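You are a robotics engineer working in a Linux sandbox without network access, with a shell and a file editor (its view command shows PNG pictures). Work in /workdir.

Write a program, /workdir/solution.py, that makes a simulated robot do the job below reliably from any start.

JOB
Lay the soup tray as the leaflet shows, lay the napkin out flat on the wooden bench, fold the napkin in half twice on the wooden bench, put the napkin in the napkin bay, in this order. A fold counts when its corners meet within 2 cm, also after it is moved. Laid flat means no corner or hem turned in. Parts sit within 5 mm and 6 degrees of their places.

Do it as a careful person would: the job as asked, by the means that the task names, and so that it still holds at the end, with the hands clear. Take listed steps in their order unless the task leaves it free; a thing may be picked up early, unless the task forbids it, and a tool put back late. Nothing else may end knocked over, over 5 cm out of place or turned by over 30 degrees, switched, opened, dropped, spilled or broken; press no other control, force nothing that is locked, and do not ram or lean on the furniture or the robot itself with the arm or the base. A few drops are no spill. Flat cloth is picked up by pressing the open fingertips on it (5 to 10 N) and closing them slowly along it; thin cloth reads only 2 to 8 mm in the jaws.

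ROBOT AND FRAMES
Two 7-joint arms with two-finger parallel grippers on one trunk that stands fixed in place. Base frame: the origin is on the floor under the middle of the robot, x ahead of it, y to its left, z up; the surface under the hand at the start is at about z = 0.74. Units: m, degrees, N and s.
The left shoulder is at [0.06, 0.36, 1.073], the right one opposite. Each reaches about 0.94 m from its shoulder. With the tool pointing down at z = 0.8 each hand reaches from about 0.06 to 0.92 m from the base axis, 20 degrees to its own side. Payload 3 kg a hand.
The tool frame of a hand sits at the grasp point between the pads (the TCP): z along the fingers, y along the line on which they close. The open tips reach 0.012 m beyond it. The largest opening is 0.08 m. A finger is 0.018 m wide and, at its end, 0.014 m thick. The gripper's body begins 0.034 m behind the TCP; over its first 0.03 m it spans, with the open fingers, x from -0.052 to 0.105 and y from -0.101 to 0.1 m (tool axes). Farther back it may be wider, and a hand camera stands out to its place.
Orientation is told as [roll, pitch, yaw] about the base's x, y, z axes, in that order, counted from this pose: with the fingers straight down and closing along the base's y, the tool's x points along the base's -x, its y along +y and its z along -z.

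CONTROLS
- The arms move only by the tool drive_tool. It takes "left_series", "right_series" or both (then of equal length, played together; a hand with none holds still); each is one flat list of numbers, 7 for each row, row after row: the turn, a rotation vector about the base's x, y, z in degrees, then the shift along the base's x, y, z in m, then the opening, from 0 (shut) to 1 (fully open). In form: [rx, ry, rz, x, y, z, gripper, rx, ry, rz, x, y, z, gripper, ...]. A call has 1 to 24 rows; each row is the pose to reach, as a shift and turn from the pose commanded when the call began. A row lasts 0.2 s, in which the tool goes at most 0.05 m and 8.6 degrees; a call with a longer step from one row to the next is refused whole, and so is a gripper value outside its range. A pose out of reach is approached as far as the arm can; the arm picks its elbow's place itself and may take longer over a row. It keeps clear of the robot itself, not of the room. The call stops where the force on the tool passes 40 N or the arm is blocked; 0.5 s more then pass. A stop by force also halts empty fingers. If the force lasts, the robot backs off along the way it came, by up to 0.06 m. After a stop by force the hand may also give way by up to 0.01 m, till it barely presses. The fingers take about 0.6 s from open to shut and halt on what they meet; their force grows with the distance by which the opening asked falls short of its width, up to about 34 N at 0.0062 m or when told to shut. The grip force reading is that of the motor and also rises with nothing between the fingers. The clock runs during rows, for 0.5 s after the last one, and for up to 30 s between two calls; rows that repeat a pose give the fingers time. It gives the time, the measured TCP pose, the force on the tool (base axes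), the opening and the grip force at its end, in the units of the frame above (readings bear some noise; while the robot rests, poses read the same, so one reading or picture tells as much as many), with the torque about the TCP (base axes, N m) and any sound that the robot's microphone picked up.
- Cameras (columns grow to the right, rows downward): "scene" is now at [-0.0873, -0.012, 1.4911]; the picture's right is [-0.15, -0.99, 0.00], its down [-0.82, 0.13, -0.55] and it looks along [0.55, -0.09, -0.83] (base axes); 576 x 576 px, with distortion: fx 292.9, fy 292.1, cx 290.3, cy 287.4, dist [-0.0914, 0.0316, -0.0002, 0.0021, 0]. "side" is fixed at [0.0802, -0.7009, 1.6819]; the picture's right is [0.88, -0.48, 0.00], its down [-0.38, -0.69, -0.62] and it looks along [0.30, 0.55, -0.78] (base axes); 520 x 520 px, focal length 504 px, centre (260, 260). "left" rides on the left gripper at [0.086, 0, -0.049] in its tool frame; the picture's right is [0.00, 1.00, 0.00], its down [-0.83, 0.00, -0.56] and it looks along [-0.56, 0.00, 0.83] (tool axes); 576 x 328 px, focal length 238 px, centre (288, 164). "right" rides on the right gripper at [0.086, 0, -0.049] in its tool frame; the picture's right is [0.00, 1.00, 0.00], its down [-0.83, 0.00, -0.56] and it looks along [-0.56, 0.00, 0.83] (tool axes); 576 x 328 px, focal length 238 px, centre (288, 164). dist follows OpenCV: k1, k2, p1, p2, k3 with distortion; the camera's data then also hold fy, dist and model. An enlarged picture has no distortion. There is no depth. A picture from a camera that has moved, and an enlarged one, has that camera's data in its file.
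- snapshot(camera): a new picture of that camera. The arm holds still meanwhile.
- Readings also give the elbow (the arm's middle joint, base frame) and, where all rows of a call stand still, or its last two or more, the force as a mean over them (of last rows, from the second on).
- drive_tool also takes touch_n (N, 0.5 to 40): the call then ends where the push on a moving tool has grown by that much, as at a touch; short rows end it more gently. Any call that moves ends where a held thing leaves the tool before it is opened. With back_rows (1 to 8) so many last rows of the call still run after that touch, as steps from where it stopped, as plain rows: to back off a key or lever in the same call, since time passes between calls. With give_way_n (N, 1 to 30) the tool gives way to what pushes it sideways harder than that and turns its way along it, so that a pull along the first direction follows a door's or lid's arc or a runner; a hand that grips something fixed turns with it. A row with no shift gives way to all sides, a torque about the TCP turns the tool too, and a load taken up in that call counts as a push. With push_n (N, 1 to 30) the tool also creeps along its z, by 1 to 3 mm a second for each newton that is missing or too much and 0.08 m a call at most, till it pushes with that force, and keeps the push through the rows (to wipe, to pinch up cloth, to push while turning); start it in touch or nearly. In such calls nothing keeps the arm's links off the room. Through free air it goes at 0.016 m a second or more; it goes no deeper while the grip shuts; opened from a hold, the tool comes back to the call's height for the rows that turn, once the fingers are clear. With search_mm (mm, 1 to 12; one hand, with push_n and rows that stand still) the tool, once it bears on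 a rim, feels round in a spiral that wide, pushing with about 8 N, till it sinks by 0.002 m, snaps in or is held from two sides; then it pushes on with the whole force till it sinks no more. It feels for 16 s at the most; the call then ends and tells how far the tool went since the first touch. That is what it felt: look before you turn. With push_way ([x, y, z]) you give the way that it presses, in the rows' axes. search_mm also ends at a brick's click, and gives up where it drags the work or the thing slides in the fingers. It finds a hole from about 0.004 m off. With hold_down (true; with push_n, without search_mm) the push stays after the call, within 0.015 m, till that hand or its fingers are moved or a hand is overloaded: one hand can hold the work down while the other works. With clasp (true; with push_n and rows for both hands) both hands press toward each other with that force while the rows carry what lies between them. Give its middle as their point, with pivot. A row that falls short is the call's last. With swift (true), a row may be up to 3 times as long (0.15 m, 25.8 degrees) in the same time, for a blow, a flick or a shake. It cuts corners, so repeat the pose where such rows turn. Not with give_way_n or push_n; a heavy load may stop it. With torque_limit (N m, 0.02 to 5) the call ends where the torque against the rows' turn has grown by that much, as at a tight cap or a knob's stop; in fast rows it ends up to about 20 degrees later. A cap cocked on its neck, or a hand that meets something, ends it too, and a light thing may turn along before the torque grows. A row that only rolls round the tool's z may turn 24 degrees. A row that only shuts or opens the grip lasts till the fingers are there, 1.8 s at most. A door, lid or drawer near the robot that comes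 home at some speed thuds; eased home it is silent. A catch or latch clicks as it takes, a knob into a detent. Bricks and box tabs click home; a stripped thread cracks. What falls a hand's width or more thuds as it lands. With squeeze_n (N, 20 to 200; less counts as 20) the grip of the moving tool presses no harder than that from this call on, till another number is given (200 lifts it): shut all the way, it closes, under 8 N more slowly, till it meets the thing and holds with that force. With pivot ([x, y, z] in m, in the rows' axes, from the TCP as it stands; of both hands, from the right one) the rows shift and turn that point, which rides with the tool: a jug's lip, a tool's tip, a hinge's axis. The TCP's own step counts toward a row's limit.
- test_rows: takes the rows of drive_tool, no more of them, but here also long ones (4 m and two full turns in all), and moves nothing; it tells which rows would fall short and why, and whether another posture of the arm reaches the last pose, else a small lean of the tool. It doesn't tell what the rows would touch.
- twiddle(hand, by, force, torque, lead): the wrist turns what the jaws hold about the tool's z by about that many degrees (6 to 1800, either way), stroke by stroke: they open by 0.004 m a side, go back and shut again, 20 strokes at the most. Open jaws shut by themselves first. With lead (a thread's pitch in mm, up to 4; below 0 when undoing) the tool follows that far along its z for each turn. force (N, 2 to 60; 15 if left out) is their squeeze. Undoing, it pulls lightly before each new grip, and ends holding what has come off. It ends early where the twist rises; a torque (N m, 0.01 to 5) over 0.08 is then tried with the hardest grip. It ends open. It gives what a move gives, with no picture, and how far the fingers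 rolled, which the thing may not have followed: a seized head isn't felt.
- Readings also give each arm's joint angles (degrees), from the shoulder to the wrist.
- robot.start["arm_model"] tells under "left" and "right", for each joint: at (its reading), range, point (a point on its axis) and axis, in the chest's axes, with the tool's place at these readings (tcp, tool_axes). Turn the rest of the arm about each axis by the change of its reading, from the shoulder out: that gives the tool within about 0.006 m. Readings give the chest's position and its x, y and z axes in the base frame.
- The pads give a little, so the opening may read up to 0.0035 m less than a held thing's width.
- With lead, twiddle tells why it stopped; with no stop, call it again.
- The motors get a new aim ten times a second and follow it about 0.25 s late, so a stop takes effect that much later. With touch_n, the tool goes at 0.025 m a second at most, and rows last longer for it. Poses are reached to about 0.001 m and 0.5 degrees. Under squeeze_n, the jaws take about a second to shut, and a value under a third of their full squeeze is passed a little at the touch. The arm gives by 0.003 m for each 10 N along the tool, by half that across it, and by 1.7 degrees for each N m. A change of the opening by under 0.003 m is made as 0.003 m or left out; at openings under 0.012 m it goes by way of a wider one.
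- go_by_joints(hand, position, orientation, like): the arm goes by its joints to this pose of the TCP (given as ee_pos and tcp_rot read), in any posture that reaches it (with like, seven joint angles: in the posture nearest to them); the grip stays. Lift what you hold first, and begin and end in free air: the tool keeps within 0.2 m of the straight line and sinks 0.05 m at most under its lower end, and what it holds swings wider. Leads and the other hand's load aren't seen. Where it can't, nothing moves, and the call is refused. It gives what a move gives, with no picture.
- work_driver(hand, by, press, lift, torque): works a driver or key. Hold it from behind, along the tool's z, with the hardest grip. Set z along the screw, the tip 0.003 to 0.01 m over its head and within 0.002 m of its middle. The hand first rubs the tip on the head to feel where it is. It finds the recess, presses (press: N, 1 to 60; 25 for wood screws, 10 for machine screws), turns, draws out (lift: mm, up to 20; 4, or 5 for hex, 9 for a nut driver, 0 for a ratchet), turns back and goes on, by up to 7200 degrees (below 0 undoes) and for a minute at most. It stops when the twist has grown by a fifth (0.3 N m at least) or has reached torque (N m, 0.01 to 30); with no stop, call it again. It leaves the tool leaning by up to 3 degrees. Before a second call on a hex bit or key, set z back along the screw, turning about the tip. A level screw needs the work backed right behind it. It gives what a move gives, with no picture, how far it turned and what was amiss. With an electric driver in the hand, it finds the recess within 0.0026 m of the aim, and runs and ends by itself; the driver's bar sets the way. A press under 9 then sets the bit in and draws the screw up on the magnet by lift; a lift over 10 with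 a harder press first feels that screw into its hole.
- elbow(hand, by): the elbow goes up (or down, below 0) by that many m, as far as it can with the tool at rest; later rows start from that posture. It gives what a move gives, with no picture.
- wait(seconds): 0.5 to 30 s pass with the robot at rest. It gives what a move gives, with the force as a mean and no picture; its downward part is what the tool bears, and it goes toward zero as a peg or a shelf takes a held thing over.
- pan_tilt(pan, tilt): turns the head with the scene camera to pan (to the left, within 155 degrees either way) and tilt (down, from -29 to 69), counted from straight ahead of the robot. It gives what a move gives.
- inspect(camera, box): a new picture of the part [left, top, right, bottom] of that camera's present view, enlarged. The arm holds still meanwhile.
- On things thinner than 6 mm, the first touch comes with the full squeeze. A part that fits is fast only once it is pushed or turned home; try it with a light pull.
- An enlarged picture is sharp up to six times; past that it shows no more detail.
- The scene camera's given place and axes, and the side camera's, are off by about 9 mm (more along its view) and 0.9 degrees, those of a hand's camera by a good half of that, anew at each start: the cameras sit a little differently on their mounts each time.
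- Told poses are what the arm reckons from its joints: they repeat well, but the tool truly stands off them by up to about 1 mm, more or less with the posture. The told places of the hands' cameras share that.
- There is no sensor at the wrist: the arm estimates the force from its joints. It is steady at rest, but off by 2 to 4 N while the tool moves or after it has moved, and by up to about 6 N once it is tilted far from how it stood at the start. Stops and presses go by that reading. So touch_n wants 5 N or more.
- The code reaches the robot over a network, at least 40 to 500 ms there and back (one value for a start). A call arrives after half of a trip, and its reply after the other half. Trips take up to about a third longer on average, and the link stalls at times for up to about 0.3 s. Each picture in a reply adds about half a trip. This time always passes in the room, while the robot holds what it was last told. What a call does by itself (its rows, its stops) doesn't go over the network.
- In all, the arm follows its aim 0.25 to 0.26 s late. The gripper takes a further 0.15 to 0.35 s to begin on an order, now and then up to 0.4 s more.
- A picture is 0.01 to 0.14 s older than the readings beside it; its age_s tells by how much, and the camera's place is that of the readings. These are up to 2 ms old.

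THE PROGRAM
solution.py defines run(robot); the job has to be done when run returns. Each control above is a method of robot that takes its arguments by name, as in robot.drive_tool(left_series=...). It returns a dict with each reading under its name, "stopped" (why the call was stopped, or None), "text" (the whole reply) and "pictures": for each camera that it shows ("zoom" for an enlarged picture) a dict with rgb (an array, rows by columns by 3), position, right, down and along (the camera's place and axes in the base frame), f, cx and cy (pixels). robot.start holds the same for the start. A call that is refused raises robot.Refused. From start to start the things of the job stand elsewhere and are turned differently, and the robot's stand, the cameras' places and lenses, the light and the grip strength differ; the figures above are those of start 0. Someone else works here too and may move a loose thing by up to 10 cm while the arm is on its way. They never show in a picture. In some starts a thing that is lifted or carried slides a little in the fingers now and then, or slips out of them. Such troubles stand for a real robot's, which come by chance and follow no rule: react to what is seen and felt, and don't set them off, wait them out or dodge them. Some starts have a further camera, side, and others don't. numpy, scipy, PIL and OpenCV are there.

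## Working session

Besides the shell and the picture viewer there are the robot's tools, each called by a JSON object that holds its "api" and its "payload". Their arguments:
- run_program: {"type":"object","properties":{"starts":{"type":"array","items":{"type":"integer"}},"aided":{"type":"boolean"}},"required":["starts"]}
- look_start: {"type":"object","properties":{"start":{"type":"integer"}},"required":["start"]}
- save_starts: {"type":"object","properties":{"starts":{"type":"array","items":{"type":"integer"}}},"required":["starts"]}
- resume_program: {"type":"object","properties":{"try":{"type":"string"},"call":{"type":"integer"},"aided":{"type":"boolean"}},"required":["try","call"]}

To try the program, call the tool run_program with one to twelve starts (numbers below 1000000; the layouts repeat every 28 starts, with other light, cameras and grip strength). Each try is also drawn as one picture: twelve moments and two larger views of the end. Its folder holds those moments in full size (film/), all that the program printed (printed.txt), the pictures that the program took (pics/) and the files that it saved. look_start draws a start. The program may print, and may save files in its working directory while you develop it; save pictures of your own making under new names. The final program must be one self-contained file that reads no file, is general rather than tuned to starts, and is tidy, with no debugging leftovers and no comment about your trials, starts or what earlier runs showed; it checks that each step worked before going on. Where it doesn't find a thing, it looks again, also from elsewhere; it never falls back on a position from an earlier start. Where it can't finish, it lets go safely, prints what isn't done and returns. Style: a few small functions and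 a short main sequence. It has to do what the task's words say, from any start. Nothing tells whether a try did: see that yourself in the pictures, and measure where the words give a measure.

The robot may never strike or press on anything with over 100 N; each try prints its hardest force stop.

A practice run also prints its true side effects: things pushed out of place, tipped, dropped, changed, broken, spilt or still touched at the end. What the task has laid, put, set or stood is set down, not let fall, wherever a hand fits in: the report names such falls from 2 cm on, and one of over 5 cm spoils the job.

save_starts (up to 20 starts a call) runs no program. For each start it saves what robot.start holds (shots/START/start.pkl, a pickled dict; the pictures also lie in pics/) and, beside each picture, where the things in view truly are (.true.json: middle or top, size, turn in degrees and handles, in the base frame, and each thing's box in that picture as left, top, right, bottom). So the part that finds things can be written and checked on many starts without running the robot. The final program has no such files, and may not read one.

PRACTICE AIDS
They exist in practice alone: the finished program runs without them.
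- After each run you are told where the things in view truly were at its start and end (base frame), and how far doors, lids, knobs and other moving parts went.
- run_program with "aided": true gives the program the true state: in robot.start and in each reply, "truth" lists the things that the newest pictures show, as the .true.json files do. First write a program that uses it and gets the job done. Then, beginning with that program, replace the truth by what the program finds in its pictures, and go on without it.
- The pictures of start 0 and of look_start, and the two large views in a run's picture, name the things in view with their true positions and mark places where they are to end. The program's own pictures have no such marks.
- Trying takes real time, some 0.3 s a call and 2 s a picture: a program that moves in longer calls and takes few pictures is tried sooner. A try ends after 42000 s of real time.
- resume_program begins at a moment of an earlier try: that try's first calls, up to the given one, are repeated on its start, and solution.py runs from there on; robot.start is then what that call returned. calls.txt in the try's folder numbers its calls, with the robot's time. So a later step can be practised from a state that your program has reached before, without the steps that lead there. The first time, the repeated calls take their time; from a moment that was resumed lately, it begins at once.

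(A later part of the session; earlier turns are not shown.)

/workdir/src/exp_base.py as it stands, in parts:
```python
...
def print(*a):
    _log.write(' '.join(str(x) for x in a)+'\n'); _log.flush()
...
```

{"api": "run_program", "payload": {"starts": [67,61,77,69,78,74,63,58,65,70,80,82], "aided": true}}

```text
start 67: the program ran to its end; ended at 1260 s after 626 calls; force stops 0; side effects: none; picture: runs/112_start67/film.png
truly, at the start (base frame, m): soup tray middle [0.439, 0.071, 0.751], turned -75.0 degrees; straw bowl stand middle [0.305, -0.295, 0.762], turned -86.0 degrees; clay soup bowl middle [0.296, -0.448, 0.781], turned -156.0 degrees; soup bowl lid middle [0.425, -0.371, 0.771], turned -86.0 degrees; sauce dish middle [0.566, -0.275, 0.767], turned 21.0 degrees; sauce dish middle [0.56, -0.414, 0.767], turned -86.0 degrees; sauce dish middle [0.553, -0.487, 0.757], turned 91.0 degrees; cork coaster middle [0.409, -0.268, 0.757], turned -86.0 degrees; red clay tumbler middle [0.489, -0.255, 0.786], turned 1.0 degrees; salt shaker middle [0.648, -0.347, 0.769], turned -42.0 degrees; napkin middle [0.774, 0.465, 0.754], its own corners [[0.736, 0.44, 0.741], [0.691, 0.497, 0.753], [0.79, 0.608, 0.741], [0.866, 0.377, 0.741]], 37% lying open; wooden bench top [0.63, 0.0, 0.74], turned -90.0 degrees; napkin bay top [0.377, 0.119, 0.746], turned -75.0 degrees; tray leaflet middle [0.778, 0.004, 0.873], turned -88.0 degrees; table ware board middle [0.421, -0.354, 0.745], turned -86.0 degrees
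truly, at the end (base frame, m): soup tray middle [0.439, 0.071, 0.751], turned -75.0 degrees; straw bowl stand middle [0.305, -0.295, 0.762], turned -86.0 degrees; clay soup bowl middle [0.296, -0.448, 0.781], turned -156.0 degrees; soup bowl lid middle [0.425, -0.371, 0.771], turned -86.0 degrees; sauce dish middle [0.566, -0.275, 0.767], turned 21.0 degrees; sauce dish middle [0.56, -0.414, 0.767], turned -86.0 degrees; sauce dish middle [0.553, -0.487, 0.757], turned 91.0 degrees; cork coaster middle [0.409, -0.268, 0.757], turned -86.0 degrees; red clay tumbler middle [0.489, -0.255, 0.786], turned 1.0 degrees; salt shaker middle [0.648, -0.347, 0.769], turned -42.0 degrees; napkin middle [0.438, 0.467, 0.752], its own corners [[0.341, 0.346, 0.749], [0.481, 0.489, 0.767], [0.554, 0.509, 0.754], [0.432, 0.368, 0.741]], 39% lying open; wooden bench top [0.63, 0.0, 0.74], turned -90.0 degrees; napkin bay top [0.377, 0.119, 0.746], turned -75.0 degrees; table ware board middle [0.421, -0.354, 0.745], turned -86.0 degrees

start 61: the program ran to its end; ended at 1393 s after 707 calls; force stops 0; side effects: none; picture: runs/112_start61/film.png
truly, at the start (base frame, m): soup tray middle [0.422, -0.096, 0.751], turned -95.0 degrees; straw bowl stand middle [0.294, -0.4, 0.762], turned 126.0 degrees; clay soup bowl middle [0.288, -0.564, 0.781], turned -72.0 degrees; soup bowl lid middle [0.443, -0.463, 0.771], turned -90.0 degrees; sauce dish middle [0.658, -0.497, 0.757], turned -161.0 degrees; sauce dish middle [0.572, -0.581, 0.762], turned 173.0 degrees; sauce dish middle [0.392, -0.589, 0.763], turned 172.0 degrees; cork coaster middle [0.459, -0.348, 0.757], turned 71.0 degrees; red clay tumbler middle [0.584, -0.498, 0.786], turned -1.0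 degrees; salt shaker middle [0.671, -0.373, 0.769], turned 136.0 degrees; napkin middle [0.798, 0.344, 0.754], its own corners [[0.763, 0.317, 0.741], [0.714, 0.378, 0.742], [0.771, 0.426, 0.744], [0.888, 0.259, 0.741]], 34% lying open; wooden bench top [0.63, -0.1, 0.74], turned -90.0 degrees; napkin bay top [0.381, -0.03, 0.746], turned -95.0 degrees; table ware board middle [0.44, -0.445, 0.745], turned -90.0 degrees; tray leaflet middle [0.706, -0.007, 0.873], turned -91.0 degrees; yellow t-shirt middle [0.769, -0.635, 0.775], its own corners (two of the hem, then the upper outer ends) [[0.689, -0.63, 0.742], [0.764, -0.612, 0.741], [0.786, -0.733, 0.741], [0.709, -0.562, 0.743]], the middle of its top edge [0.861, -0.687, 0.742], 17% lying open
truly, at the end (base frame, m): soup tray middle [0.422, -0.096, 0.751], turned -95.0 degrees; straw bowl stand middle [0.294, -0.4, 0.762], turned 126.0 degrees; clay soup bowl middle [0.288, -0.564, 0.781], turned -72.0 degrees; soup bowl lid middle [0.443, -0.463, 0.771], turned -90.0 degrees; sauce dish middle [0.658, -0.497, 0.757], turned -161.0 degrees; sauce dish middle [0.572, -0.581, 0.762], turned 173.0 degrees; sauce dish middle [0.392, -0.589, 0.763], turned 172.0 degrees; cork coaster middle [0.459, -0.348, 0.757], turned 71.0 degrees; red clay tumbler middle [0.584, -0.498, 0.786], turned -1.0 degrees; salt shaker middle [0.671, -0.373, 0.769], turned 136.0 degrees; napkin middle [0.389, -0.024, 0.752], its own corners [[0.45, 0.044, 0.753], [0.454, 0.045, 0.751], [0.45, 0.053, 0.747], [0.444, 0.05, 0.747]], 24% lying open; wooden bench top [0.63, -0.1, 0.74], turned -90.0 degrees; napkin bay top [0.382, -0.03, 0.746], turned -95.0 degrees; table ware board middle [0.44, -0.445, 0.745], turned -90.0 degrees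; yellow t-shirt middle [0.769, -0.635, 0.775], its own corners (two of the hem, then the upper outer ends) [[0.689, -0.63, 0.742], [0.764, -0.612, 0.741], [0.786, -0.733, 0.741], [0.709, -0.562, 0.743]], the middle of its top edge [0.861, -0.687, 0.742], 17% lying open

start 77: the program ran to its end; ended at 996 s after 539 calls; force stops 0; side effects: none; picture: runs/112_start77/film.png
truly, at the start (base frame, m): soup tray middle [0.446, -0.054, 0.751], turned 100.0 degrees; straw bowl stand middle [0.318, -0.383, 0.762], turned -88.0 degrees; clay soup bowl middle [0.327, -0.51, 0.781], turned -88.0 degrees; soup bowl lid middle [0.436, -0.462, 0.771], turned -88.0 degrees; sauce dish middle [0.654, -0.365, 0.757], turned -71.0 degrees; sauce dish middle [0.57, -0.509, 0.767], turned -88.0 degrees; sauce dish middle [0.458, -0.587, 0.757], turned 119.0 degrees; cork coaster middle [0.423, -0.359, 0.757], turned -88.0 degrees; red clay tumbler middle [0.507, -0.355, 0.786], turned -88.0 degrees; salt shaker middle [0.572, -0.349, 0.779], turned -88.0 degrees; napkin middle [0.81, 0.37, 0.757], its own corners [[0.773, 0.35, 0.741], [0.748, 0.423, 0.741], [0.787, 0.449, 0.743], [0.861, 0.271, 0.741]], 29% lying open; wooden bench top [0.63, -0.1, 0.74], turned -90.0 degrees; napkin bay top [0.503, -0.107, 0.746], turned 100.0 degrees; tray leaflet middle [0.783, -0.066, 0.873], turned -100.0 degrees; table ware board middle [0.433, -0.444, 0.745], turned -88.0 degrees
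truly, at the end (base frame, m): soup tray middle [0.446, -0.054, 0.751], turned 100.0 degrees; straw bowl stand middle [0.318, -0.383, 0.762], turned -88.0 degrees; clay soup bowl middle [0.327, -0.51, 0.781], turned -88.0 degrees; soup bowl lid middle [0.436, -0.462, 0.771], turned -88.0 degrees; sauce dish middle [0.654, -0.365, 0.757], turned -71.0 degrees; sauce dish middle [0.57, -0.509, 0.767], turned -88.0 degrees; sauce dish middle [0.458, -0.587, 0.757], turned 119.0 degrees; cork coaster middle [0.423, -0.359, 0.757], turned -88.0 degrees; red clay tumbler middle [0.507, -0.355, 0.786], turned -88.0 degrees; salt shaker middle [0.572, -0.349, 0.779], turned -88.0 degrees; napkin middle [0.498, -0.11, 0.753], its own corners [[0.451, -0.203, 0.748], [0.47, -0.195, 0.757], [0.456, -0.194, 0.749], [0.46, -0.204, 0.748]], 25% lying open; wooden bench top [0.63, -0.1, 0.74], turned -90.0 degrees; napkin bay top [0.503, -0.107, 0.746], turned 100.0 degrees; table ware board middle [0.433, -0.444, 0.745], turned -88.0 degrees; yellow t-shirt middle [0.769, -0.635, 0.775], its own corners (two of the hem, then the upper outer ends) [[0.689, -0.63, 0.742], [0.764, -0.612, 0.741], [0.786, -0.733, 0.741], [0.709, -0.562, 0.743]], the middle of its top edge [0.861, -0.687, 0.742], 17% lying open

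start 69: the program ran to its end; ended at 1323 s after 699 calls; force stops 0; side effects: none; picture: runs/112_start69/film.png
truly, at the start (base frame, m): soup tray middle [0.462, -0.02, 0.751], turned 87.0 degrees; straw bowl stand middle [0.328, -0.379, 0.762], turned -90.0 degrees; clay soup bowl middle [0.284, -0.579, 0.778], turned 178.0 degrees; soup bowl lid middle [0.443, -0.463, 0.771], turned -90.0 degrees; sauce dish middle [0.681, -0.464, 0.757], turned 21.0 degrees; sauce dish middle [0.541, -0.559, 0.767], turned 68.0 degrees; sauce dish middle [0.413, -0.584, 0.762], turned -105.0 degrees; cork coaster middle [0.434, -0.359, 0.757], turned -90.0 degrees; red clay tumbler middle [0.518, -0.359, 0.786], turned -90.0 degrees; salt shaker middle [0.65, -0.393, 0.757], turned 80.0 degrees; napkin middle [0.815, 0.351, 0.755], its own corners [[0.795, 0.305, 0.741], [0.729, 0.351, 0.741], [0.773, 0.383, 0.772], [0.936, 0.32, 0.742]], 33% lying open; wooden bench top [0.63, -0.1, 0.74], turned -90.0 degrees; napkin bay top [0.505, -0.085, 0.746], turned 87.0 degrees; tray leaflet middle [0.773, -0.177, 0.873], turned -94.0 degrees; table ware board middle [0.44, -0.445, 0.745], turned -90.0 degrees
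truly, at the end (base frame, m): soup tray middle [0.462, -0.02, 0.751], turned 87.0 degrees; straw bowl stand middle [0.328, -0.379, 0.762], turned -90.0 degrees; clay soup bowl middle [0.284, -0.579, 0.778], turned 178.0 degrees; soup bowl lid middle [0.443, -0.463, 0.771], turned -90.0 degrees; sauce dish middle [0.681, -0.464, 0.757], turned 21.0 degrees; sauce dish middle [0.541, -0.559, 0.767], turned 68.0 degrees; sauce dish middle [0.413, -0.584, 0.762], turned -105.0 degrees; cork coaster middle [0.434, -0.359, 0.757], turned -90.0 degrees; red clay tumbler middle [0.518, -0.359, 0.786], turned -90.0 degrees; salt shaker middle [0.65, -0.393, 0.757], turned 80.0 degrees; napkin middle [0.484, 0.432, 0.741], its own corners [[0.344, 0.594, 0.74], [0.638, 0.569, 0.75], [0.626, 0.275, 0.741], [0.322, 0.291, 0.741]], 100% lying open; wooden bench top [0.63, -0.1, 0.74], turned -90.0 degrees; napkin bay top [0.505, -0.085, 0.746], turned 87.0 degrees; table ware board middle [0.44, -0.445, 0.745], turned -90.0 degrees; tray leaflet middle [0.773, -0.177, 0.873], turned -94.0 degrees

start 78: the program ran to its end; ended at 1274 s after 554 calls; force stops 0; side effects: none; picture: runs/112_start78/film.png
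truly, at the start (base frame, m): soup tray middle [0.479, -0.099, 0.751], turned 107.0 degrees; straw bowl stand middle [0.378, -0.379, 0.762], turned -90.0 degrees; clay soup bowl middle [0.382, -0.507, 0.781], turned -90.0 degrees; soup bowl lid middle [0.493, -0.463, 0.771], turned -90.0 degrees; sauce dish middle [0.625, -0.425, 0.767], turned -90.0 degrees; sauce dish middle [0.615, -0.555, 0.767], turned 92.0 degrees; sauce dish middle [0.548, -0.535, 0.767], turned -90.0 degrees; cork coaster middle [0.484, -0.359, 0.757], turned -90.0 degrees; red clay tumbler middle [0.721, -0.405, 0.776], turned 157.0 degrees; salt shaker middle [0.679, -0.492, 0.769], turned 6.0 degrees; napkin middle [0.812, 0.377, 0.757], its own corners [[0.798, 0.33, 0.74], [0.737, 0.368, 0.742], [0.76, 0.524, 0.741], [0.913, 0.341, 0.741]], 33% lying open; wooden bench top [0.68, -0.1, 0.74], turned -90.0 degrees; napkin bay top [0.541, -0.145, 0.746], turned 107.0 degrees; tray leaflet middle [0.807, -0.134, 0.873], turned -96.0 degrees; table ware board middle [0.49, -0.445, 0.745], turned -90.0 degrees
truly, at the end (base frame, m): soup tray middle [0.479, -0.099, 0.751], turned 107.0 degrees; straw bowl stand middle [0.378, -0.379, 0.762], turned -90.0 degrees; clay soup bowl middle [0.382, -0.507, 0.781], turned -90.0 degrees; soup bowl lid middle [0.493, -0.463, 0.771], turned -90.0 degrees; sauce dish middle [0.625, -0.425, 0.767], turned -90.0 degrees; sauce dish middle [0.615, -0.555, 0.767], turned 92.0 degrees; sauce dish middle [0.548, -0.535, 0.767], turned -90.0 degrees; cork coaster middle [0.484, -0.359, 0.757], turned -90.0 degrees; red clay tumbler middle [0.721, -0.405, 0.776], turned 157.0 degrees; salt shaker middle [0.679, -0.492, 0.769], turned 6.0 degrees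; napkin middle [0.604, 0.335, 0.748], its own corners [[0.641, 0.153, 0.746], [0.693, 0.421, 0.741], [0.663, 0.468, 0.741], [0.441, 0.348, 0.749]], 56% lying open; wooden bench top [0.68, -0.1, 0.74], turned -90.0 degrees; napkin bay top [0.541, -0.145, 0.746], turned 107.0 degrees; table ware board middle [0.49, -0.445, 0.745], turned -90.0 degrees

start 74: the program ran to its end; ended at 1477 s after 829 calls; force stops 0; side effects: none; picture: runs/112_start74/film.png
truly, at the start (base frame, m): soup tray middle [0.432, -0.034, 0.751], turned -179.0 degrees; straw bowl stand middle [0.328, -0.379, 0.762], turned -90.0 degrees; clay soup bowl middle [0.289, -0.595, 0.776], turned -143.0 degrees; soup bowl lid middle [0.443, -0.463, 0.771], turned -90.0 degrees; sauce dish middle [0.629, -0.43, 0.757], turned -17.0 degrees; sauce dish middle [0.554, -0.464, 0.767], turned -180.0 degrees; sauce dish middle [0.462, -0.587, 0.757], turned -13.0 degrees; cork coaster middle [0.43, -0.34, 0.757], turned 94.0 degrees; red clay tumbler middle [0.509, -0.339, 0.786], turned -2.0 degrees; salt shaker middle [0.635, -0.353, 0.769], turned -138.0 degrees; napkin middle [0.806, 0.356, 0.754], its own corners [[0.769, 0.331, 0.74], [0.716, 0.378, 0.761], [0.8, 0.514, 0.741], [0.916, 0.277, 0.741]], 40% lying open; wooden bench top [0.63, -0.1, 0.74], turned -90.0 degrees; napkin bay top [0.492, 0.014, 0.746], turned -179.0 degrees; table ware board middle [0.44, -0.445, 0.745], turned -90.0 degrees; tray leaflet middle [0.76, -0.019, 0.873], turned -96.0 degrees
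truly, at the end (base frame, m): soup tray middle [0.432, -0.034, 0.751], turned -179.0 degrees; straw bowl stand middle [0.328, -0.379, 0.762], turned -90.0 degrees; clay soup bowl middle [0.289, -0.595, 0.776], turned -143.0 degrees; soup bowl lid middle [0.443, -0.463, 0.771], turned -90.0 degrees; sauce dish middle [0.629, -0.43, 0.757], turned -17.0 degrees; sauce dish middle [0.554, -0.464, 0.767], turned -180.0 degrees; sauce dish middle [0.462, -0.587, 0.757], turned -13.0 degrees; cork coaster middle [0.43, -0.34, 0.757], turned 94.0 degrees; red clay tumbler middle [0.509, -0.339, 0.786], turned -2.0 degrees; salt shaker middle [0.635, -0.353, 0.769], turned -138.0 degrees; napkin middle [0.494, 0.018, 0.755], its own corners [[0.534, 0.107, 0.747], [0.539, 0.106, 0.752], [0.54, 0.104, 0.753], [0.54, 0.099, 0.762]], 22% lying open; wooden bench top [0.63, -0.1, 0.74], turned -90.0 degrees; napkin bay top [0.492, 0.014, 0.746], turned -179.0 degrees; table ware board middle [0.44, -0.445, 0.745], turned -90.0 degrees; yellow t-shirt middle [0.769, -0.635, 0.775], its own corners (two of the hem, then the upper outer ends) [[0.688, -0.63, 0.742], [0.764, -0.612, 0.741], [0.785, -0.733, 0.741], [0.708, -0.562, 0.743]], the middle of its top edge [0.861, -0.687, 0.742], 17% lying open

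start 63: the program ran to its end; ended at 1007 s after 575 calls; force stops 0; side effects: none; picture: runs/112_start63/film.png
truly, at the start (base frame, m): soup tray middle [0.43, -0.229, 0.751], turned 174.0 degrees; straw bowl stand middle [0.281, -0.474, 0.762], turned -120.0 degrees; clay soup bowl middle [0.307, -0.649, 0.781], turned 22.0 degrees; soup bowl lid middle [0.443, -0.563, 0.771], turned -90.0 degrees; sauce dish middle [0.636, -0.483, 0.757], turned 121.0 degrees; sauce dish middle [0.575, -0.615, 0.767], turned -90.0 degrees; sauce dish middle [0.498, -0.635, 0.767], turned -90.0 degrees; cork coaster middle [0.407, -0.458, 0.757], turned 45.0 degrees; red clay tumbler middle [0.518, -0.459, 0.786], turned -90.0 degrees; salt shaker middle [0.671, -0.554, 0.769], turned 79.0 degrees; napkin middle [0.759, 0.253, 0.754], its own corners [[0.721, 0.243, 0.741], [0.693, 0.318, 0.745], [0.721, 0.322, 0.746], [0.822, 0.145, 0.741]], 29% lying open; wooden bench top [0.63, -0.2, 0.74], turned -90.0 degrees; napkin bay top [0.497, -0.188, 0.746], turned 174.0 degrees; table ware board middle [0.44, -0.545, 0.745], turned -90.0 degrees; tray leaflet middle [0.753, -0.102, 0.873], turned -92.0 degrees
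truly, at the end (base frame, m): soup tray middle [0.43, -0.229, 0.751], turned 174.0 degrees; straw bowl stand middle [0.281, -0.474, 0.762], turned -120.0 degrees; clay soup bowl middle [0.307, -0.649, 0.781], turned 22.0 degrees; soup bowl lid middle [0.443, -0.563, 0.771], turned -90.0 degrees; sauce dish middle [0.636, -0.483, 0.757], turned 121.0 degrees; sauce dish middle [0.575, -0.615, 0.767], turned -90.0 degrees; sauce dish middle [0.498, -0.635, 0.767], turned -90.0 degrees; cork coaster middle [0.407, -0.458, 0.757], turned 45.0 degrees; red clay tumbler middle [0.518, -0.459, 0.786], turned -90.0 degrees; salt shaker middle [0.671, -0.554, 0.769], turned 79.0 degrees; napkin middle [0.498, -0.183, 0.754], its own corners [[0.558, -0.105, 0.747], [0.56, -0.111, 0.748], [0.56, -0.113, 0.749], [0.556, -0.105, 0.747]], 23% lying open; wooden bench top [0.63, -0.2, 0.74], turned -90.0 degrees; napkin bay top [0.497, -0.188, 0.746], turned 174.0 degrees; table ware board middle [0.44, -0.545, 0.745], turned -90.0 degrees

start 58: the program ran to its end; ended at 1296 s after 671 calls; force stops 0; side effects: none; picture: runs/112_start58/film.png
truly, at the start (base frame, m): soup tray middle [0.454, -0.131, 0.751], turned -90.0 degrees; straw bowl stand middle [0.387, -0.369, 0.762], turned -91.0 degrees; clay soup bowl middle [0.362, -0.5, 0.781], turned 9.0 degrees; soup bowl lid middle [0.499, -0.455, 0.771], turned -91.0 degrees; sauce dish middle [0.632, -0.421, 0.767], turned -91.0 degrees; sauce dish middle [0.598, -0.49, 0.767], turned 99.0 degrees; sauce dish middle [0.476, -0.571, 0.763], turned -171.0 degrees; cork coaster middle [0.493, -0.351, 0.757], turned -91.0 degrees; red clay tumbler middle [0.577, -0.353, 0.786], turned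 -91.0 degrees; salt shaker middle [0.714, -0.437, 0.769], turned 73.0 degrees; napkin middle [0.806, 0.385, 0.757], its own corners [[0.781, 0.355, 0.741], [0.749, 0.398, 0.771], [0.765, 0.471, 0.751], [0.897, 0.318, 0.741]], 29% lying open; wooden bench top [0.68, -0.1, 0.74], turned -90.0 degrees; napkin bay top [0.407, -0.069, 0.746], turned -90.0 degrees; tray leaflet middle [0.765, 0.02, 0.873], turned -96.0 degrees; table ware board middle [0.497, -0.437, 0.745], turned -91.0 degrees
truly, at the end (base frame, m): soup tray middle [0.454, -0.131, 0.751], turned -90.0 degrees; straw bowl stand middle [0.387, -0.369, 0.762], turned -91.0 degrees; clay soup bowl middle [0.362, -0.5, 0.781], turned 9.0 degrees; soup bowl lid middle [0.499, -0.455, 0.771], turned -91.0 degrees; sauce dish middle [0.632, -0.421, 0.767], turned -91.0 degrees; sauce dish middle [0.598, -0.49, 0.767], turned 99.0 degrees; sauce dish middle [0.476, -0.571, 0.763], turned -171.0 degrees; cork coaster middle [0.493, -0.351, 0.757], turned -91.0 degrees; red clay tumbler middle [0.577, -0.353, 0.786], turned -91.0 degrees; salt shaker middle [0.714, -0.437, 0.769], turned 73.0 degrees; napkin middle [0.582, 0.321, 0.743], its own corners [[0.543, 0.525, 0.742], [0.668, 0.42, 0.743], [0.565, 0.153, 0.741], [0.4, 0.264, 0.752]], 78% lying open; wooden bench top [0.68, -0.1, 0.74], turned -90.0 degrees; napkin bay top [0.407, -0.069, 0.746], turned -90.0 degrees; table ware board middle [0.497, -0.437, 0.745], turned -91.0 degrees; tray leaflet middle [0.765, 0.02, 0.873], turned -96.0 degrees

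start 65: the program ran to its end; ended at 1397 s after 750 calls; force stops 0; side effects: none; picture: runs/112_start65/film.png
truly, at the start (base frame, m): soup tray middle [0.44, -0.137, 0.751], turned -97.0 degrees; straw bowl stand middle [0.312, -0.435, 0.762], turned -87.0 degrees; clay soup bowl middle [0.31, -0.578, 0.781], turned 7.0 degrees; soup bowl lid middle [0.43, -0.513, 0.771], turned -87.0 degrees; sauce dish middle [0.676, -0.409, 0.757], turned -25.0 degrees; sauce dish middle [0.565, -0.559, 0.767], turned -87.0 degrees; sauce dish middle [0.527, -0.636, 0.757], turned 91.0 degrees; cork coaster middle [0.413, -0.392, 0.757], turned 9.0 degrees; red clay tumbler middle [0.5, -0.406, 0.786], turned -87.0 degrees; salt shaker middle [0.652, -0.532, 0.769], turned -150.0 degrees; napkin middle [0.764, 0.347, 0.755], its own corners [[0.748, 0.305, 0.741], [0.681, 0.322, 0.751], [0.699, 0.392, 0.759], [0.873, 0.307, 0.741]], 29% lying open; wooden bench top [0.63, -0.15, 0.74], turned -90.0 degrees; napkin bay top [0.401, -0.069, 0.746], turned -97.0 degrees; table ware board middle [0.427, -0.495, 0.745], turned -87.0 degrees; tray leaflet middle [0.75, -0.097, 0.873], turned -83.0 degrees
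truly, at the end (base frame, m): soup tray middle [0.44, -0.137, 0.751], turned -97.0 degrees; straw bowl stand middle [0.312, -0.435, 0.762], turned -87.0 degrees; clay soup bowl middle [0.31, -0.578, 0.781], turned 7.0 degrees; soup bowl lid middle [0.43, -0.513, 0.771], turned -87.0 degrees; sauce dish middle [0.676, -0.409, 0.757], turned -25.0 degrees; sauce dish middle [0.565, -0.559, 0.767], turned -87.0 degrees; sauce dish middle [0.527, -0.636, 0.757], turned 91.0 degrees; cork coaster middle [0.413, -0.392, 0.757], turned 9.0 degrees; red clay tumbler middle [0.5, -0.406, 0.786], turned -87.0 degrees; salt shaker middle [0.652, -0.532, 0.769], turned -150.0 degrees; napkin middle [0.565, 0.411, 0.741], its own corners [[0.636, 0.562, 0.731], [0.635, 0.558, 0.727], [0.631, 0.256, 0.741], [0.635, 0.261, 0.749]], 50% lying open; wooden bench top [0.63, -0.15, 0.74], turned -90.0 degrees; napkin bay top [0.401, -0.069, 0.746], turned -97.0 degrees; table ware board middle [0.427, -0.495, 0.745], turned -87.0 degrees; yellow t-shirt middle [0.769, -0.685, 0.775], its own corners (two of the hem, then the upper outer ends) [[0.689, -0.68, 0.742], [0.764, -0.662, 0.741], [0.786, -0.783, 0.741], [0.709, -0.612, 0.743]], the middle of its top edge [0.861, -0.737, 0.742], 17% lying open

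start 70: the program ran to its end; ended at 1049 s after 478 calls; force stops 0; side effects: none; picture: runs/112_start70/film.png
truly, at the start (base frame, m): soup tray middle [0.488, -0.161, 0.751], turned -99.0 degrees; straw bowl stand middle [0.378, -0.429, 0.762], turned -90.0 degrees; clay soup bowl middle [0.344, -0.572, 0.781], turned 51.0 degrees; soup bowl lid middle [0.493, -0.513, 0.771], turned -90.0 degrees; sauce dish middle [0.716, -0.427, 0.757], turned -102.0 degrees; sauce dish middle [0.625, -0.565, 0.767], turned -90.0 degrees; sauce dish middle [0.548, -0.585, 0.767], turned -90.0 degrees; cork coaster middle [0.484, -0.409, 0.757], turned -90.0 degrees; red clay tumbler middle [0.703, -0.531, 0.776], turned 116.0 degrees; salt shaker middle [0.597, -0.393, 0.779], turned 103.0 degrees; napkin middle [0.826, 0.364, 0.756], its own corners [[0.802, 0.332, 0.74], [0.751, 0.38, 0.745], [0.781, 0.405, 0.763], [0.92, 0.304, 0.741]], 29% lying open; wooden bench top [0.68, -0.15, 0.74], turned -90.0 degrees; napkin bay top [0.45, -0.093, 0.746], turned -99.0 degrees; table ware board middle [0.49, -0.495, 0.745], turned -90.0 degrees; tray leaflet middle [0.809, -0.105, 0.873], turned -84.0 degrees
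truly, at the end (base frame, m): soup tray middle [0.488, -0.161, 0.751], turned -99.0 degrees; straw bowl stand middle [0.378, -0.429, 0.762], turned -90.0 degrees; clay soup bowl middle [0.344, -0.572, 0.781], turned 51.0 degrees; soup bowl lid middle [0.493, -0.513, 0.771], turned -90.0 degrees; sauce dish middle [0.716, -0.427, 0.757], turned -102.0 degrees; sauce dish middle [0.625, -0.565, 0.767], turned -90.0 degrees; sauce dish middle [0.548, -0.585, 0.767], turned -90.0 degrees; cork coaster middle [0.484, -0.409, 0.757], turned -90.0 degrees; red clay tumbler middle [0.703, -0.531, 0.776], turned 116.0 degrees; salt shaker middle [0.597, -0.393, 0.779], turned 103.0 degrees; napkin middle [0.454, -0.092, 0.755], its own corners [[0.515, -0.011, 0.747], [0.507, -0.016, 0.752], [0.515, -0.018, 0.751], [0.512, -0.012, 0.748]], 22% lying open; wooden bench top [0.68, -0.15, 0.74], turned -90.0 degrees; napkin bay top [0.45, -0.093, 0.746], turned -99.0 degrees; table ware board middle [0.49, -0.495, 0.745], turned -90.0 degrees

start 80: the program ran to its end; ended at 1305 s after 690 calls; force stops 0; side effects: none; picture: runs/112_start80/film.png
truly, at the start (base frame, m): soup tray middle [0.44, -0.137, 0.751], turned -82.0 degrees; straw bowl stand middle [0.285, -0.527, 0.762], turned 62.0 degrees; clay soup bowl middle [0.294, -0.69, 0.777], turned 124.0 degrees; soup bowl lid middle [0.443, -0.566, 0.771], turned -89.0 degrees; sauce dish middle [0.636, -0.533, 0.757], turned -65.0 degrees; sauce dish middle [0.58, -0.68, 0.762], turned 128.0 degrees; sauce dish middle [0.444, -0.691, 0.757], turned -59.0 degrees; cork coaster middle [0.432, -0.462, 0.757], turned -89.0 degrees; red clay tumbler middle [0.516, -0.46, 0.786], turned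 -89.0 degrees; salt shaker middle [0.536, -0.525, 0.779], turned 53.0 degrees; napkin middle [0.842, 0.299, 0.754], its own corners [[0.824, 0.255, 0.741], [0.759, 0.301, 0.741], [0.775, 0.439, 0.741], [0.962, 0.26, 0.741]], 39% lying open; wooden bench top [0.63, -0.2, 0.74], turned -90.0 degrees; napkin bay top [0.385, -0.082, 0.746], turned -82.0 degrees; tray leaflet middle [0.778, -0.193, 0.873], turned -97.0 degrees; table ware board middle [0.439, -0.548, 0.745], turned -89.0 degrees
truly, at the end (base frame, m): soup tray middle [0.44, -0.137, 0.751], turned -82.0 degrees; straw bowl stand middle [0.285, -0.527, 0.762], turned 62.0 degrees; clay soup bowl middle [0.294, -0.69, 0.777], turned 124.0 degrees; soup bowl lid middle [0.443, -0.566, 0.771], turned -89.0 degrees; sauce dish middle [0.636, -0.533, 0.757], turned -65.0 degrees; sauce dish middle [0.58, -0.68, 0.762], turned 128.0 degrees; sauce dish middle [0.444, -0.691, 0.757], turned -59.0 degrees; cork coaster middle [0.432, -0.462, 0.757], turned -89.0 degrees; red clay tumbler middle [0.516, -0.46, 0.786], turned -89.0 degrees; salt shaker middle [0.536, -0.525, 0.779], turned 53.0 degrees; napkin middle [0.581, 0.23, 0.743], its own corners [[0.774, 0.311, 0.745], [0.495, 0.422, 0.741], [0.399, 0.132, 0.742], [0.625, 0.063, 0.741]], 88% lying open; wooden bench top [0.63, -0.2, 0.74], turned -90.0 degrees; napkin bay top [0.385, -0.082, 0.746], turned -82.0 degrees; tray leaflet middle [0.778, -0.193, 0.873], turned -97.0 degrees

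start 82: the program ran to its end; ended at 1458 s after 799 calls; force stops 0; side effects: none; picture: runs/112_start82/film.png
truly, at the start (base frame, m): soup tray middle [0.422, -0.038, 0.751], turned -83.0 degrees; straw bowl stand middle [0.313, -0.315, 0.76], turned 165.0 degrees; clay soup bowl middle [0.301, -0.506, 0.781], turned -178.0 degrees; soup bowl lid middle [0.443, -0.463, 0.771], turned -90.0 degrees; sauce dish middle [0.588, -0.348, 0.767], turned -84.0 degrees; sauce dish middle [0.576, -0.46, 0.767], turned 56.0 degrees; sauce dish middle [0.491, -0.588, 0.762], turned -174.0 degrees; cork coaster middle [0.423, -0.314, 0.755], turned 130.0 degrees; red clay tumbler middle [0.657, -0.486, 0.776], turned -170.0 degrees; salt shaker middle [0.671, -0.414, 0.769], turned 59.0 degrees; napkin middle [0.776, 0.39, 0.756], its own corners [[0.737, 0.376, 0.741], [0.705, 0.445, 0.741], [0.741, 0.459, 0.752], [0.858, 0.277, 0.741]], 32% lying open; wooden bench top [0.63, -0.1, 0.74], turned -90.0 degrees; napkin bay top [0.368, 0.018, 0.746], turned -83.0 degrees; tray leaflet middle [0.754, -0.103, 0.873], turned -94.0 degrees; table ware board middle [0.44, -0.445, 0.745], turned -90.0 degrees
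truly, at the end (base frame, m): soup tray middle [0.422, -0.038, 0.751], turned -83.0 degrees; straw bowl stand middle [0.313, -0.315, 0.76], turned 165.0 degrees; clay soup bowl middle [0.301, -0.506, 0.781], turned -178.0 degrees; soup bowl lid middle [0.443, -0.463, 0.771], turned -90.0 degrees; sauce dish middle [0.588, -0.348, 0.767], turned -84.0 degrees; sauce dish middle [0.576, -0.46, 0.767], turned 56.0 degrees; sauce dish middle [0.491, -0.588, 0.762], turned -174.0 degrees; cork coaster middle [0.423, -0.314, 0.755], turned 130.0 degrees; red clay tumbler middle [0.657, -0.486, 0.776], turned -170.0 degrees; salt shaker middle [0.671, -0.414, 0.769], turned 59.0 degrees; napkin middle [0.376, 0.021, 0.755], its own corners [[0.418, 0.103, 0.748], [0.415, 0.098, 0.759], [0.412, 0.109, 0.747], [0.414, 0.107, 0.747]], 21% lying open; wooden bench top [0.63, -0.1, 0.74], turned -90.0 degrees; napkin bay top [0.368, 0.018, 0.746], turned -83.0 degrees; table ware board middle [0.44, -0.445, 0.745], turned -90.0 degrees; yellow t-shirt middle [0.769, -0.635, 0.775], its own corners (two of the hem, then the upper outer ends) [[0.688, -0.63, 0.742], [0.764, -0.612, 0.741], [0.785, -0.733, 0.741], [0.708, -0.562, 0.743]], the middle of its top edge [0.861, -0.687, 0.742], 17% lying open
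```

```bash
cd /workdir; python dev/t68.py 112 2>&1 | cut -c1-170; python tools/seq.py 112 | sed -E 's/2H\(sc[0-9.]+ //g; s/v[0-9]+:0?//g; s/\[[0-9,]+\]//g' | cut -c1-1100
```

```text
112_61       d13 426 g13 [2.0, 1.2] S1  7 |S2 v63 14 xy 8 z14,5,2,1 |S3 v68  9 xy 7 z8,7,2,1 w [2.4, 3.6] 
112_61       d13 426 g13 [1.8, 2.2] S1  6 |S2 v96  9 xy 7 z8,4,2,1 |S3 v101 11 xy11 z7,5,1,1 w [2.4, 3.6] 
112_63       d13 424 g13 [3.8, 1.9] S1  6 |S2 v93  4 xy 3 z2,3,4,1 |S3 v98  9 xy 8 z1,2,3,1 w [2.2, 3.2] 
112_65       d13 427 g13 [2.0, 3.2] S1  9 w [8.200000000000001] fingers missed
112_67       d13 427 g13 [2.1, 2.0] S1  9 |S2 v34  8 xy 6 z7,1,1,6 |S3 v39 11 xy10 z6,1,1,6 w [2.3, 3.1] 
112_70       d13 426 g13 [2.2, 1.9] S1  6 |S2 v54 19 xy19 z1,6,8,2 |S3 v59 10 xy 9 z1,6,5,2 w [2.2, 3.2] 
112_74       d13 425 g13 [1.6, 4.3] S1  8 |S2 v71 14 xy11 z1,1,3,10 |S3 v76 12 xy10 z1,2,3,10 w [2.3, 3.3] 
112_74       d13 424 g13 [4.5, 3.9] S1 15 |S2 v138 18 xy16 z1,2,3,10 |S3 v143 18 xy10 z1,6,7,16 w [2.6, 3.0] 
112_77       d13 429 g13 [0.6, 2.1] S1  8 |S2 v34  9 xy 7 z1,9,7,1 |S3 v39 11 xy 9 z1,9,7,1 w [2.2, 3.2] 
112_77       d13 421 g13 [3.4, 1.5] S1 10 |S2 v77 21 xy18 z2,13,3,2 |S3 v82 22 xy20 z2,11,3,2 w [2.2, 3.2] 
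112_78       d13 422 g13 [1.4, 4.0] S1  5 |S2 v35 24 xy24 z8,7,4,1 |S3 v40 26 xy25 z7,5,1,1 w [2.2, 3.2] 
112_80       d13 426 g13 [2.1, 1.7] S1  2 |S2 v39 12 xy12 z5,3,1,9 |S3 v44  8 xy 8 z4,3,1,6 w [2.5, 3.3] 
112_82       d13 421 g13 [5.2, 1.2] S1  3 |S2 v126 17 xy13 z3,11,1,2 |S3 v131 16 xy11 z2,13,1,1 w [2.6, 3.3] 
start58 .30 1H .39 L42 s1 w122 c0 .41 1H .32 L41 s1 w119 c0 .46 1H .50 L40 s1 w196 c0 !miss .54 L36 s1 w190 c0 !miss .55 L37 s1 w185 c0 !miss .56 1H .47 L51 s1 w179 c1 .62 L19 s-1 w118 c0 .70 L64 s-1 w137 c1 .71 L63 s1 w143 c1 .71 L58 s-1 w151 c1 .73 L64 s-1 w148 c1 .73 1H .34 L58 s-1 w248 c1 .52 L91 s1 w236 c1 .83 L48 s-1 w264 c1 1.01 !the napkin's corner is turned un 1.01 L50 s1 w277 c2 1.00 !the napkin's corner is turned un 1.00 L62 s1 w277 c2 .80
start61 .34 1H .27 L85 s1 w125 c1 .45 L54 s1 w207 c1 .58 L32 s-1 w248 c1 1.01 L49 s-1 w281 c2 1.03 !the napkin's corner is turned un 1.03 L49 s-1 w280 c2 .77 L39 s-1 w277 c2 1.03 **S0 t=722  .52 **S1 t=771  .26 **S2 t=831  .24 **S3 t=893  DONE .23 1H .34 1H .44 L58 s1 w174 c0 .66 L68 s-1 w140 c1 .72 L1 s-1 w273 c2 1.03 **S0 t=1229  .53 **S1 t=1279  .26 **S2 t=1324  .25 **S3 t=1386  DONE
start63 .29 1H .30 L73 s1 w144 c0 .37 L113 s-1 w150 c1 .49 L-8 s-1 w242 c1 .99 !the napkin's corner is turned un .99 L48 s1 w278 c2 .95 L42 s-1 w276 c2 1.01 L49 s1 w275 c2 1.00 L49 s-1 w280 c2 .98 L46 s1 w277 c2 .99 L50 s-1 w277 c2 1.01 **S0 t=846  .52 **S1 t=897  .26 **S2 t=938  .24 **S3 t=1000  DONE
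start65 .28 1H .40 L70 s-1 w140 c0 .37 L-11 s-1 w161 c1 .53 L39 s-1 w133 c1 .56 L72 s-1 w137 c0 .64 L-3 s1 w262 c1 .89 L47 s-1 w273 c2 1.02 !the napkin's corner is turned un 1.02 L36 s-1 w282 c2 1.02 !the napkin's corner is turned un 1.02 L37 s-1 w282 c2 .81 L53 s-1 w280 c2 .96 L37 s1 w278 c2 1.01 L48 s-1 w279 c2 !carry .73 L44 s1 w282 c2 .98 L50 s-1 w276 c2 1.00 L41 s1 w276 c2 .89 L58 s-1 w277 c2 1.03 **S0 t=1301  .52 **S1 t=1351  .50 !the fingers missed the napkin or .50
start67 .37 1H !miss .37 1H .50 L79 s-1 w225 c1 !miss .50 L82 s-1 w207 c1 1.00 **S0 t=305  .51 **S1 t=364  .25 **S2 t=409  .25 **S3 t=471  DONE .24 1H .33 1H .47 1H .28 1H .47 1H .51 L59 s1 w178 c0 .81 L65 s-1 w257 c1 .90 L0 s-1 w203 c1 .98 L89 s-1 w268 c2 .98 L0 s-1 w196 c1 .77 1H .38 1H !carry .21 1H .27 1H .30 1H .36 1H .39
start69 .34 1H .34 L59 s-1 w185 c0 .67 L101 s-1 w277 c1 .77 L24 s-1 w129 c0 .76 L0 s-1 w241 c1 1.01 L76 s1 w281 c2 .98 L70 s1 w284 c2 .78 L87 s1 w257 c1 1.02 L68 s-1 w280 c2 1.01 L90 s-1 w274 c2 .75 L71 s-1 w260 c1 1.01 !the napkin's corner is turned un 1.02 L0 s-1 w277 c2 1.01 !the napkin's corner is turned un 1.01 L88 s-1 w276 c2 .77 L70 s-1 w251 c1 1.01
start70 .28 1H .40 L17 s-1 w146 c0 .43 L96 s-1 w162 c1 .50 L13 s1 w169 c0 .77 L69 s-1 w203 c2 .83 L4 s-1 w215 c1 .81 L35 s1 w279 c2 .97 !the napkin's corner is turned un .99 L27 s-1 w276 c2 .91 L49 s1 w277 c2 1.03 **S0 t=860  .52 **S1 t=922  .26 **S2 t=972  .23 **S3 t=1039  DONE
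start74 .37 1H .41 L56 s1 w191 c1 .47 L58 s1 w166 c0 .73 L56 s-1 w211 c1 1.00 !the napkin's corner is turned un .99 L70 s1 w266 c2 1.02 !the napkin's corner is turned un 1.02 L57 s1 w279 c2 .77 L64 s1 w280 c2 1.00 L65 s-1 w277 c2 1.02 **S0 t=683  .52 **S1 t=728  .26 **S2 t=774  .22 **S3 t=833  DONE .21 1H .36 L71 s1 w136 c0 .45 L60 s1 w190 c1 .97 L57 s-1 w275 c2 1.02 L58 s1 w272 c2 1.00 L60 s-1 w278 c2 1.03 **S0 t=1324  .52 **S1 t=1368  .26 **S2 t=1413  .23 **S3 t=1471  DONE
start77 .27 1H .52 L1 s-1 w158 c2 .84 L-5 s-1 w275 c2 .95 L79 s1 w279 c2 1.02 **S0 t=318  .53 **S1 t=371  .26 **S2 t=414  .24 **S3 t=474  DONE .23 1H .27 1H .32 1H .32 L61 s-1 w216 c0 .62 L99 s1 w258 c1 1.00 L70 s-1 w271 c2 1.00 **S0 t=830  .51 **S1 t=881  .26 **S2 t=922  .25 **S3 t=989  DONE
start78 .32 1H .42 L36 s-1 w143 c0 .42 1H .44 L-9 s-1 w133 c0 .73 L6 s-1 w154 c1 .74 L-7 s-1 w247 c0 1.01 **S0 t=515  .52 **S1 t=578  .27 **S2 t=627  .22 **S3 t=696  DONE .21 1H .36 1H .31 L47 s1 w132 c0 .39 L74 s-1 w219 c1 .37 L79 s1 w123 c1 .69 L83 s1 w144 c1 !carry .22 L61 s1 w172 c0 .38 L98 s-1 w195 c0 .56
start80 .38 1H .38 L37 s1 w157 c0 !carry .26 L70 s1 w117 c0 .34 L34 s-1 w185 c0 .39 L113 s1 w170 c0 .49 L62 s-1 w171 c1 .51 L87 s-1 w200 c1 .53 L11 s1 w183 c1 .72 L22 s-1 w238 c1 .92 L11 s1 w275 c2 1.01 **S0 t=708  .51 **S1 t=758  .26 **S2 t=797  .24 **S3 t=854  DONE .23 1H .55 1H .45 L106 s1 w118 c1 .72 L-8 s-1 w272 c2 .97 !the napkin's corner is turned un .98 L62 s1 w279 c2 .95 L16 s-1 w278 c2 .89
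start82 .33 1H .35 L49 s-1 w121 c0 .28 1H .38 1H .35 1H .32 L36 s-1 w243 c1 .48 L91 s1 w154 c2 .52 L34 s-1 w258 c2 1.01 L70 s-1 w279 c2 1.02 L50 s-1 w280 c2 .76 L61 s-1 w278 c2 1.01 !the napkin's corner is turned un 1.01 L50 s1 w279 c2 .98 L60 s1 w280 c2 .79 L45 s1 w278 c2 1.01 L56 s-1 w280 c2 1.00 L49 s1 w279 c2 1.01 **S0 t=1298  .53 **S1 t=1354  .25 **S2 t=1395  .21 **S3 t=1452  DONE
```

```bash
cd /workdir && cat > dev/t80.py <<'E'
"""fold 2 offsets: corners relative to the bottom one in the frame of the fold"""
import sys,re,glob,numpy as np
def D(K): return np.linalg.norm(K[:,None]-K,axis=2)
for r in sys.argv[1:]:
  for d in sorted(glob.glob('/workdir/runs/%s_start*'%r)):
    for l in open(d+'/log.txt').read().splitlines():
        K=np.array(eval(m[1])) if (m:=re.search(r' K (\[\[.*\]\])',l)) else None
        if l.startswith('STAGE 1'): K1=K; st=1; s=''
        elif l.startswith(' sheet') and K is not None: last=K
        elif l.startswith('edge') : E=last; jut=float(l.split()[1])*1000
        elif l.startswith('  face') and st==1:
            F=K; E1=E; j=jut; w=float(re.search(r'\((\S+)',l)[1])*1000
        elif l.startswith('  turned') and st==1: T=K
        elif l.startswith('  open') : O=K
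        elif l.startswith('quarter'): q=l
        elif l.startswith('STAGE 2'):
            st=2; o=np.argsort(E1[:,1]); right,left=o[:2],o[2:]
            right=right[np.argsort(K[right,2],kind='stable')]; left=left[np.argsort(K[left,2],kind='stable')]
            base=K[right].mean(0); side=np.sign(K1[:,0].mean()-float(re.search(r'1',"1")[0])*0) 
            f=lambda A,i:(A[i]-[base[0],base[1],740]).round().astype(int).tolist()
            print(d.split('_start')[1],'v',re.search(r'v(\d+)',l) and re.search(r'v(\d+)',l)[1],'g%2d'%D(K).max(),'jut%2d w%.1f'%(j,w),'K',right,left,'R',f(K,right),'L',f(K,left),'| turned',f(T,left),'edge z',(E1[left,2]-740).tolist(),q[8:45])
E
python dev/t80.py 112 | sed 's/, /,/g'; grep -n "face" -B7 -A3 runs/112_start65/log.txt | tail -14 | cut -c1-230
```

```text
932-  view 118 left [-5.7 30.4 1.7 85.9 -2.9 96.1 -3.5]
933-  zoom 118
934-edge 0.02067 0.2033 [0.6356 0.5633 0.4892 0.5623 0.4881 0.2579 0.6345 0.2544]
935-  go t=1375.2 r=3173   (l [0.5739 0.6166 0.8462] [-60 0 -0.1] err 1.4 [0.8 -0.4 0.9] 0.07 0)
936-  go t=1377.4 r=3174   (l [0.572 0.5409 0.7483] [-59.9 0.1 -0.2] err 0.7 [1.8 -0.3 -1.3] 0.07 0)
937-  go t=1379.6 r=3181   (l [0.5726 0.553 0.75] [-59.9 0.1 -0.1] err 0.5 [1 -1.4 -1.2] 0.0111 19.8)
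938-  go t=1381.0 r=3186   (l [0.5727 0.5527 0.7501] [-59.9 0.1 -0.1] err 0.3 [1 -1.8 -0.6] 0.0082 32.2)
939:  face (0.0082 0.0801) NAP open 0.51 top 0.753 d [12, 307, 10, 305, 310, 302] K [[636, 566, 747], [631, 563, 736], [631, 256, 741], [635, 261, 749]]
940-  go t=1383.4 r=3193   (l [0.5727 0.5527 0.7501] [-59.9 0.1 -0.1] err 0 [1.1 -1.4 -1.1] 0.07 0)
941-  go t=1385.7 r=3195   (l [0.5724 0.6182 0.8451] [-60.2 -0.1 -0.5] err 1.5 [0.9 -1.4 -1.5] 0.07 0.1)
942-TROUBLE the fingers missed the napkin or crumpled itTraceback (most recent call last):
  File "/workdir/dev/t80.py", line 10, in <module>
    elif l.startswith('edge') : E=last; jut=float(l.split()[1])*1000
                                  ^^^^
NameError: name 'last' is not defined. Did you mean: 'list'?
```

```bash
cd /workdir && sed -i "s/elif l.startswith('edge') : /elif l.startswith('edge ') : /; s/^for r in sys.argv/st=0\nfor r in sys.argv/" dev/t80.py && python dev/t80.py 112 111 2>&1| sed 's/, /,/g'; grep -h -A1 "^quarter" runs/112_start7[78]/log.txt | cut -c1-200; grep -h -B3 "^quarter" runs/112_start7[780]/log.txt | grep zoom
```

```text
61 v None g14 jut22 w2.4 K [3 2] [1 0] R [[-3,-1,1],[3,1,2]] L [[-4,1,5],[-4,5,14]] | turned [[-6,6,21],[-3,15,37]] edge z [1,-10] [0.1533 0.1546 0.1516 0.1526] 0.2636
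61 v None g 9 jut21 w2.4 K [3 2] [1 0] R [[-2,0,1],[2,0,2]] L [[-2,0,4],[-2,6,8]] | turned [[-4,6,23],[-2,16,31]] edge z [2,-8] [0.1524 0.1533 0.1521 0.1512] 0.2621
63 v None g 4 jut20 w2.2 K [3 0] [1 2] R [[0,1,1],[0,-1,2]] L [[-3,-1,3],[-2,0,4]] | turned [[-5,4,22],[-3,14,36]] edge z [1,-8] [0.1544 0.154 0.1511 0.1491] 0.2608
67 v None g 8 jut19 w2.3 K [1 2] [3 0] R [[-2,-2,1],[2,2,1]] L [[-2,-2,6],[-4,4,7]] | turned [[-4,2,25],[-4,12,30]] edge z [3,-5] [0.1513 0.1507 0.1474 0.1487] 0.253
70 v None g19 jut20 w2.2 K [0 3] [1 2] R [[0,-1,1],[0,1,2]] L [[2,18,6],[-2,1,8]] | turned [[-10,53,45],[-4,10,33]] edge z [0,-1] [0.1542 0.1527 0.15 0.1498] 0.2599
74 v None g14 jut21 w2.3 K [0 1] [2 3] R [[-3,0,1],[3,0,1]] L [[-1,2,3],[-3,10,10]] | turned [[-2,8,28],[-5,24,34]] edge z [-1,-12] [0.154 0.1536 0.151 0.1507] 0.2627
74 v None g18 jut21 w2.6 K [0 1] [2 3] R [[-2,-2,1],[2,2,2]] L [[1,2,3],[0,14,10]] | turned [[-1,8,28],[-2,24,33]] edge z [1,-11] [0.1559 0.1532 0.1508 0.1479] 0.2616
77 v None g 9 jut20 w2.2 K [3 0] [2 1] R [[-1,-1,1],[1,1,1]] L [[-4,3,7],[0,-3,9]] | turned [[-8,15,37],[-3,12,38]] edge z [-8,-6] [0.1526 0.1538 0.15 0.1466] 0.2562
77 v None g21 jut21 w2.2 K [0 3] [2 1] R [[-3,-4,2],[3,4,2]] L [[-7,2,3],[-1,14,13]] | turned [[-6,14,31],[-7,26,38]] edge z [-4,-7] [0.1527 0.1532 0.153 0.1469] 0.2591
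78 v None g24 jut21 w2.2 K [3 2] [1 0] R [[-2,2,1],[2,-2,4]] L [[-4,16,7],[-6,22,8]] | turned [[-6,24,26],[-8,32,33]] edge z [-8,-11] [0.1617 0.1544 0.1593 0.1471] 0.2731
80 v None g12 jut21 w2.5 K [2 1] [0 3] R [[0,-1,1],[0,1,3]] L [[0,-3,5],[2,9,9]] | turned [[0,4,29],[0,16,30]] edge z [-15,-21] [0.1558 0.1463 0.1466 0.1531] 0.2548
82 v None g17 jut21 w2.6 K [2 3] [0 1] R [[2,-2,1],[-2,2,2]] L [[-2,2,3],[-6,10,11]] | turned [[-2,12,29],[-6,22,32]] edge z [-6,-12] [0.1499 0.1511 0.1487 0.1489] 0.2535
Traceback (most recent call last):
  File "/workdir/dev/t80.py",line 7,in <module>
    for l in open(d+'/log.txt').read().splitlines():
             ~~~~^^^^^^^^^^^^^^
FileNotFoundError: [Errno 2] No such file or directory: '/workdir/runs/111_start56/log.txt'
quarter [0.1526 0.1538 0.15 0.1466] 0.2562
STAGE 2 t=414 NAP open 0.26 top 0.753 d [9, 7, 8, 3, 8, 8] K [[637, 310, 741], [636, 306, 749], [632, 312, 747], [635, 308, 741]]
--
quarter [0.1527 0.1532 0.153 0.1469] 0.2591
STAGE 2 t=922 NAP open 0.25 top 0.760 d [21, 16, 10, 11, 8, 15] K [[632, 300, 742], [634, 318, 753], [628, 307, 743], [638, 309, 742]]
--
quarter [0.1617 0.1544 0.1593 0.1471] 0.2731
STAGE 2 t=627 NAP open 0.27 top 0.774 d [5, 19, 5, 22, 24, 16] K [[635, 313, 748], [637, 308, 747], [642, 290, 744], [639, 293, 741]]
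  zoom 54
  zoom 34
  zoom 77
  zoom 35
```

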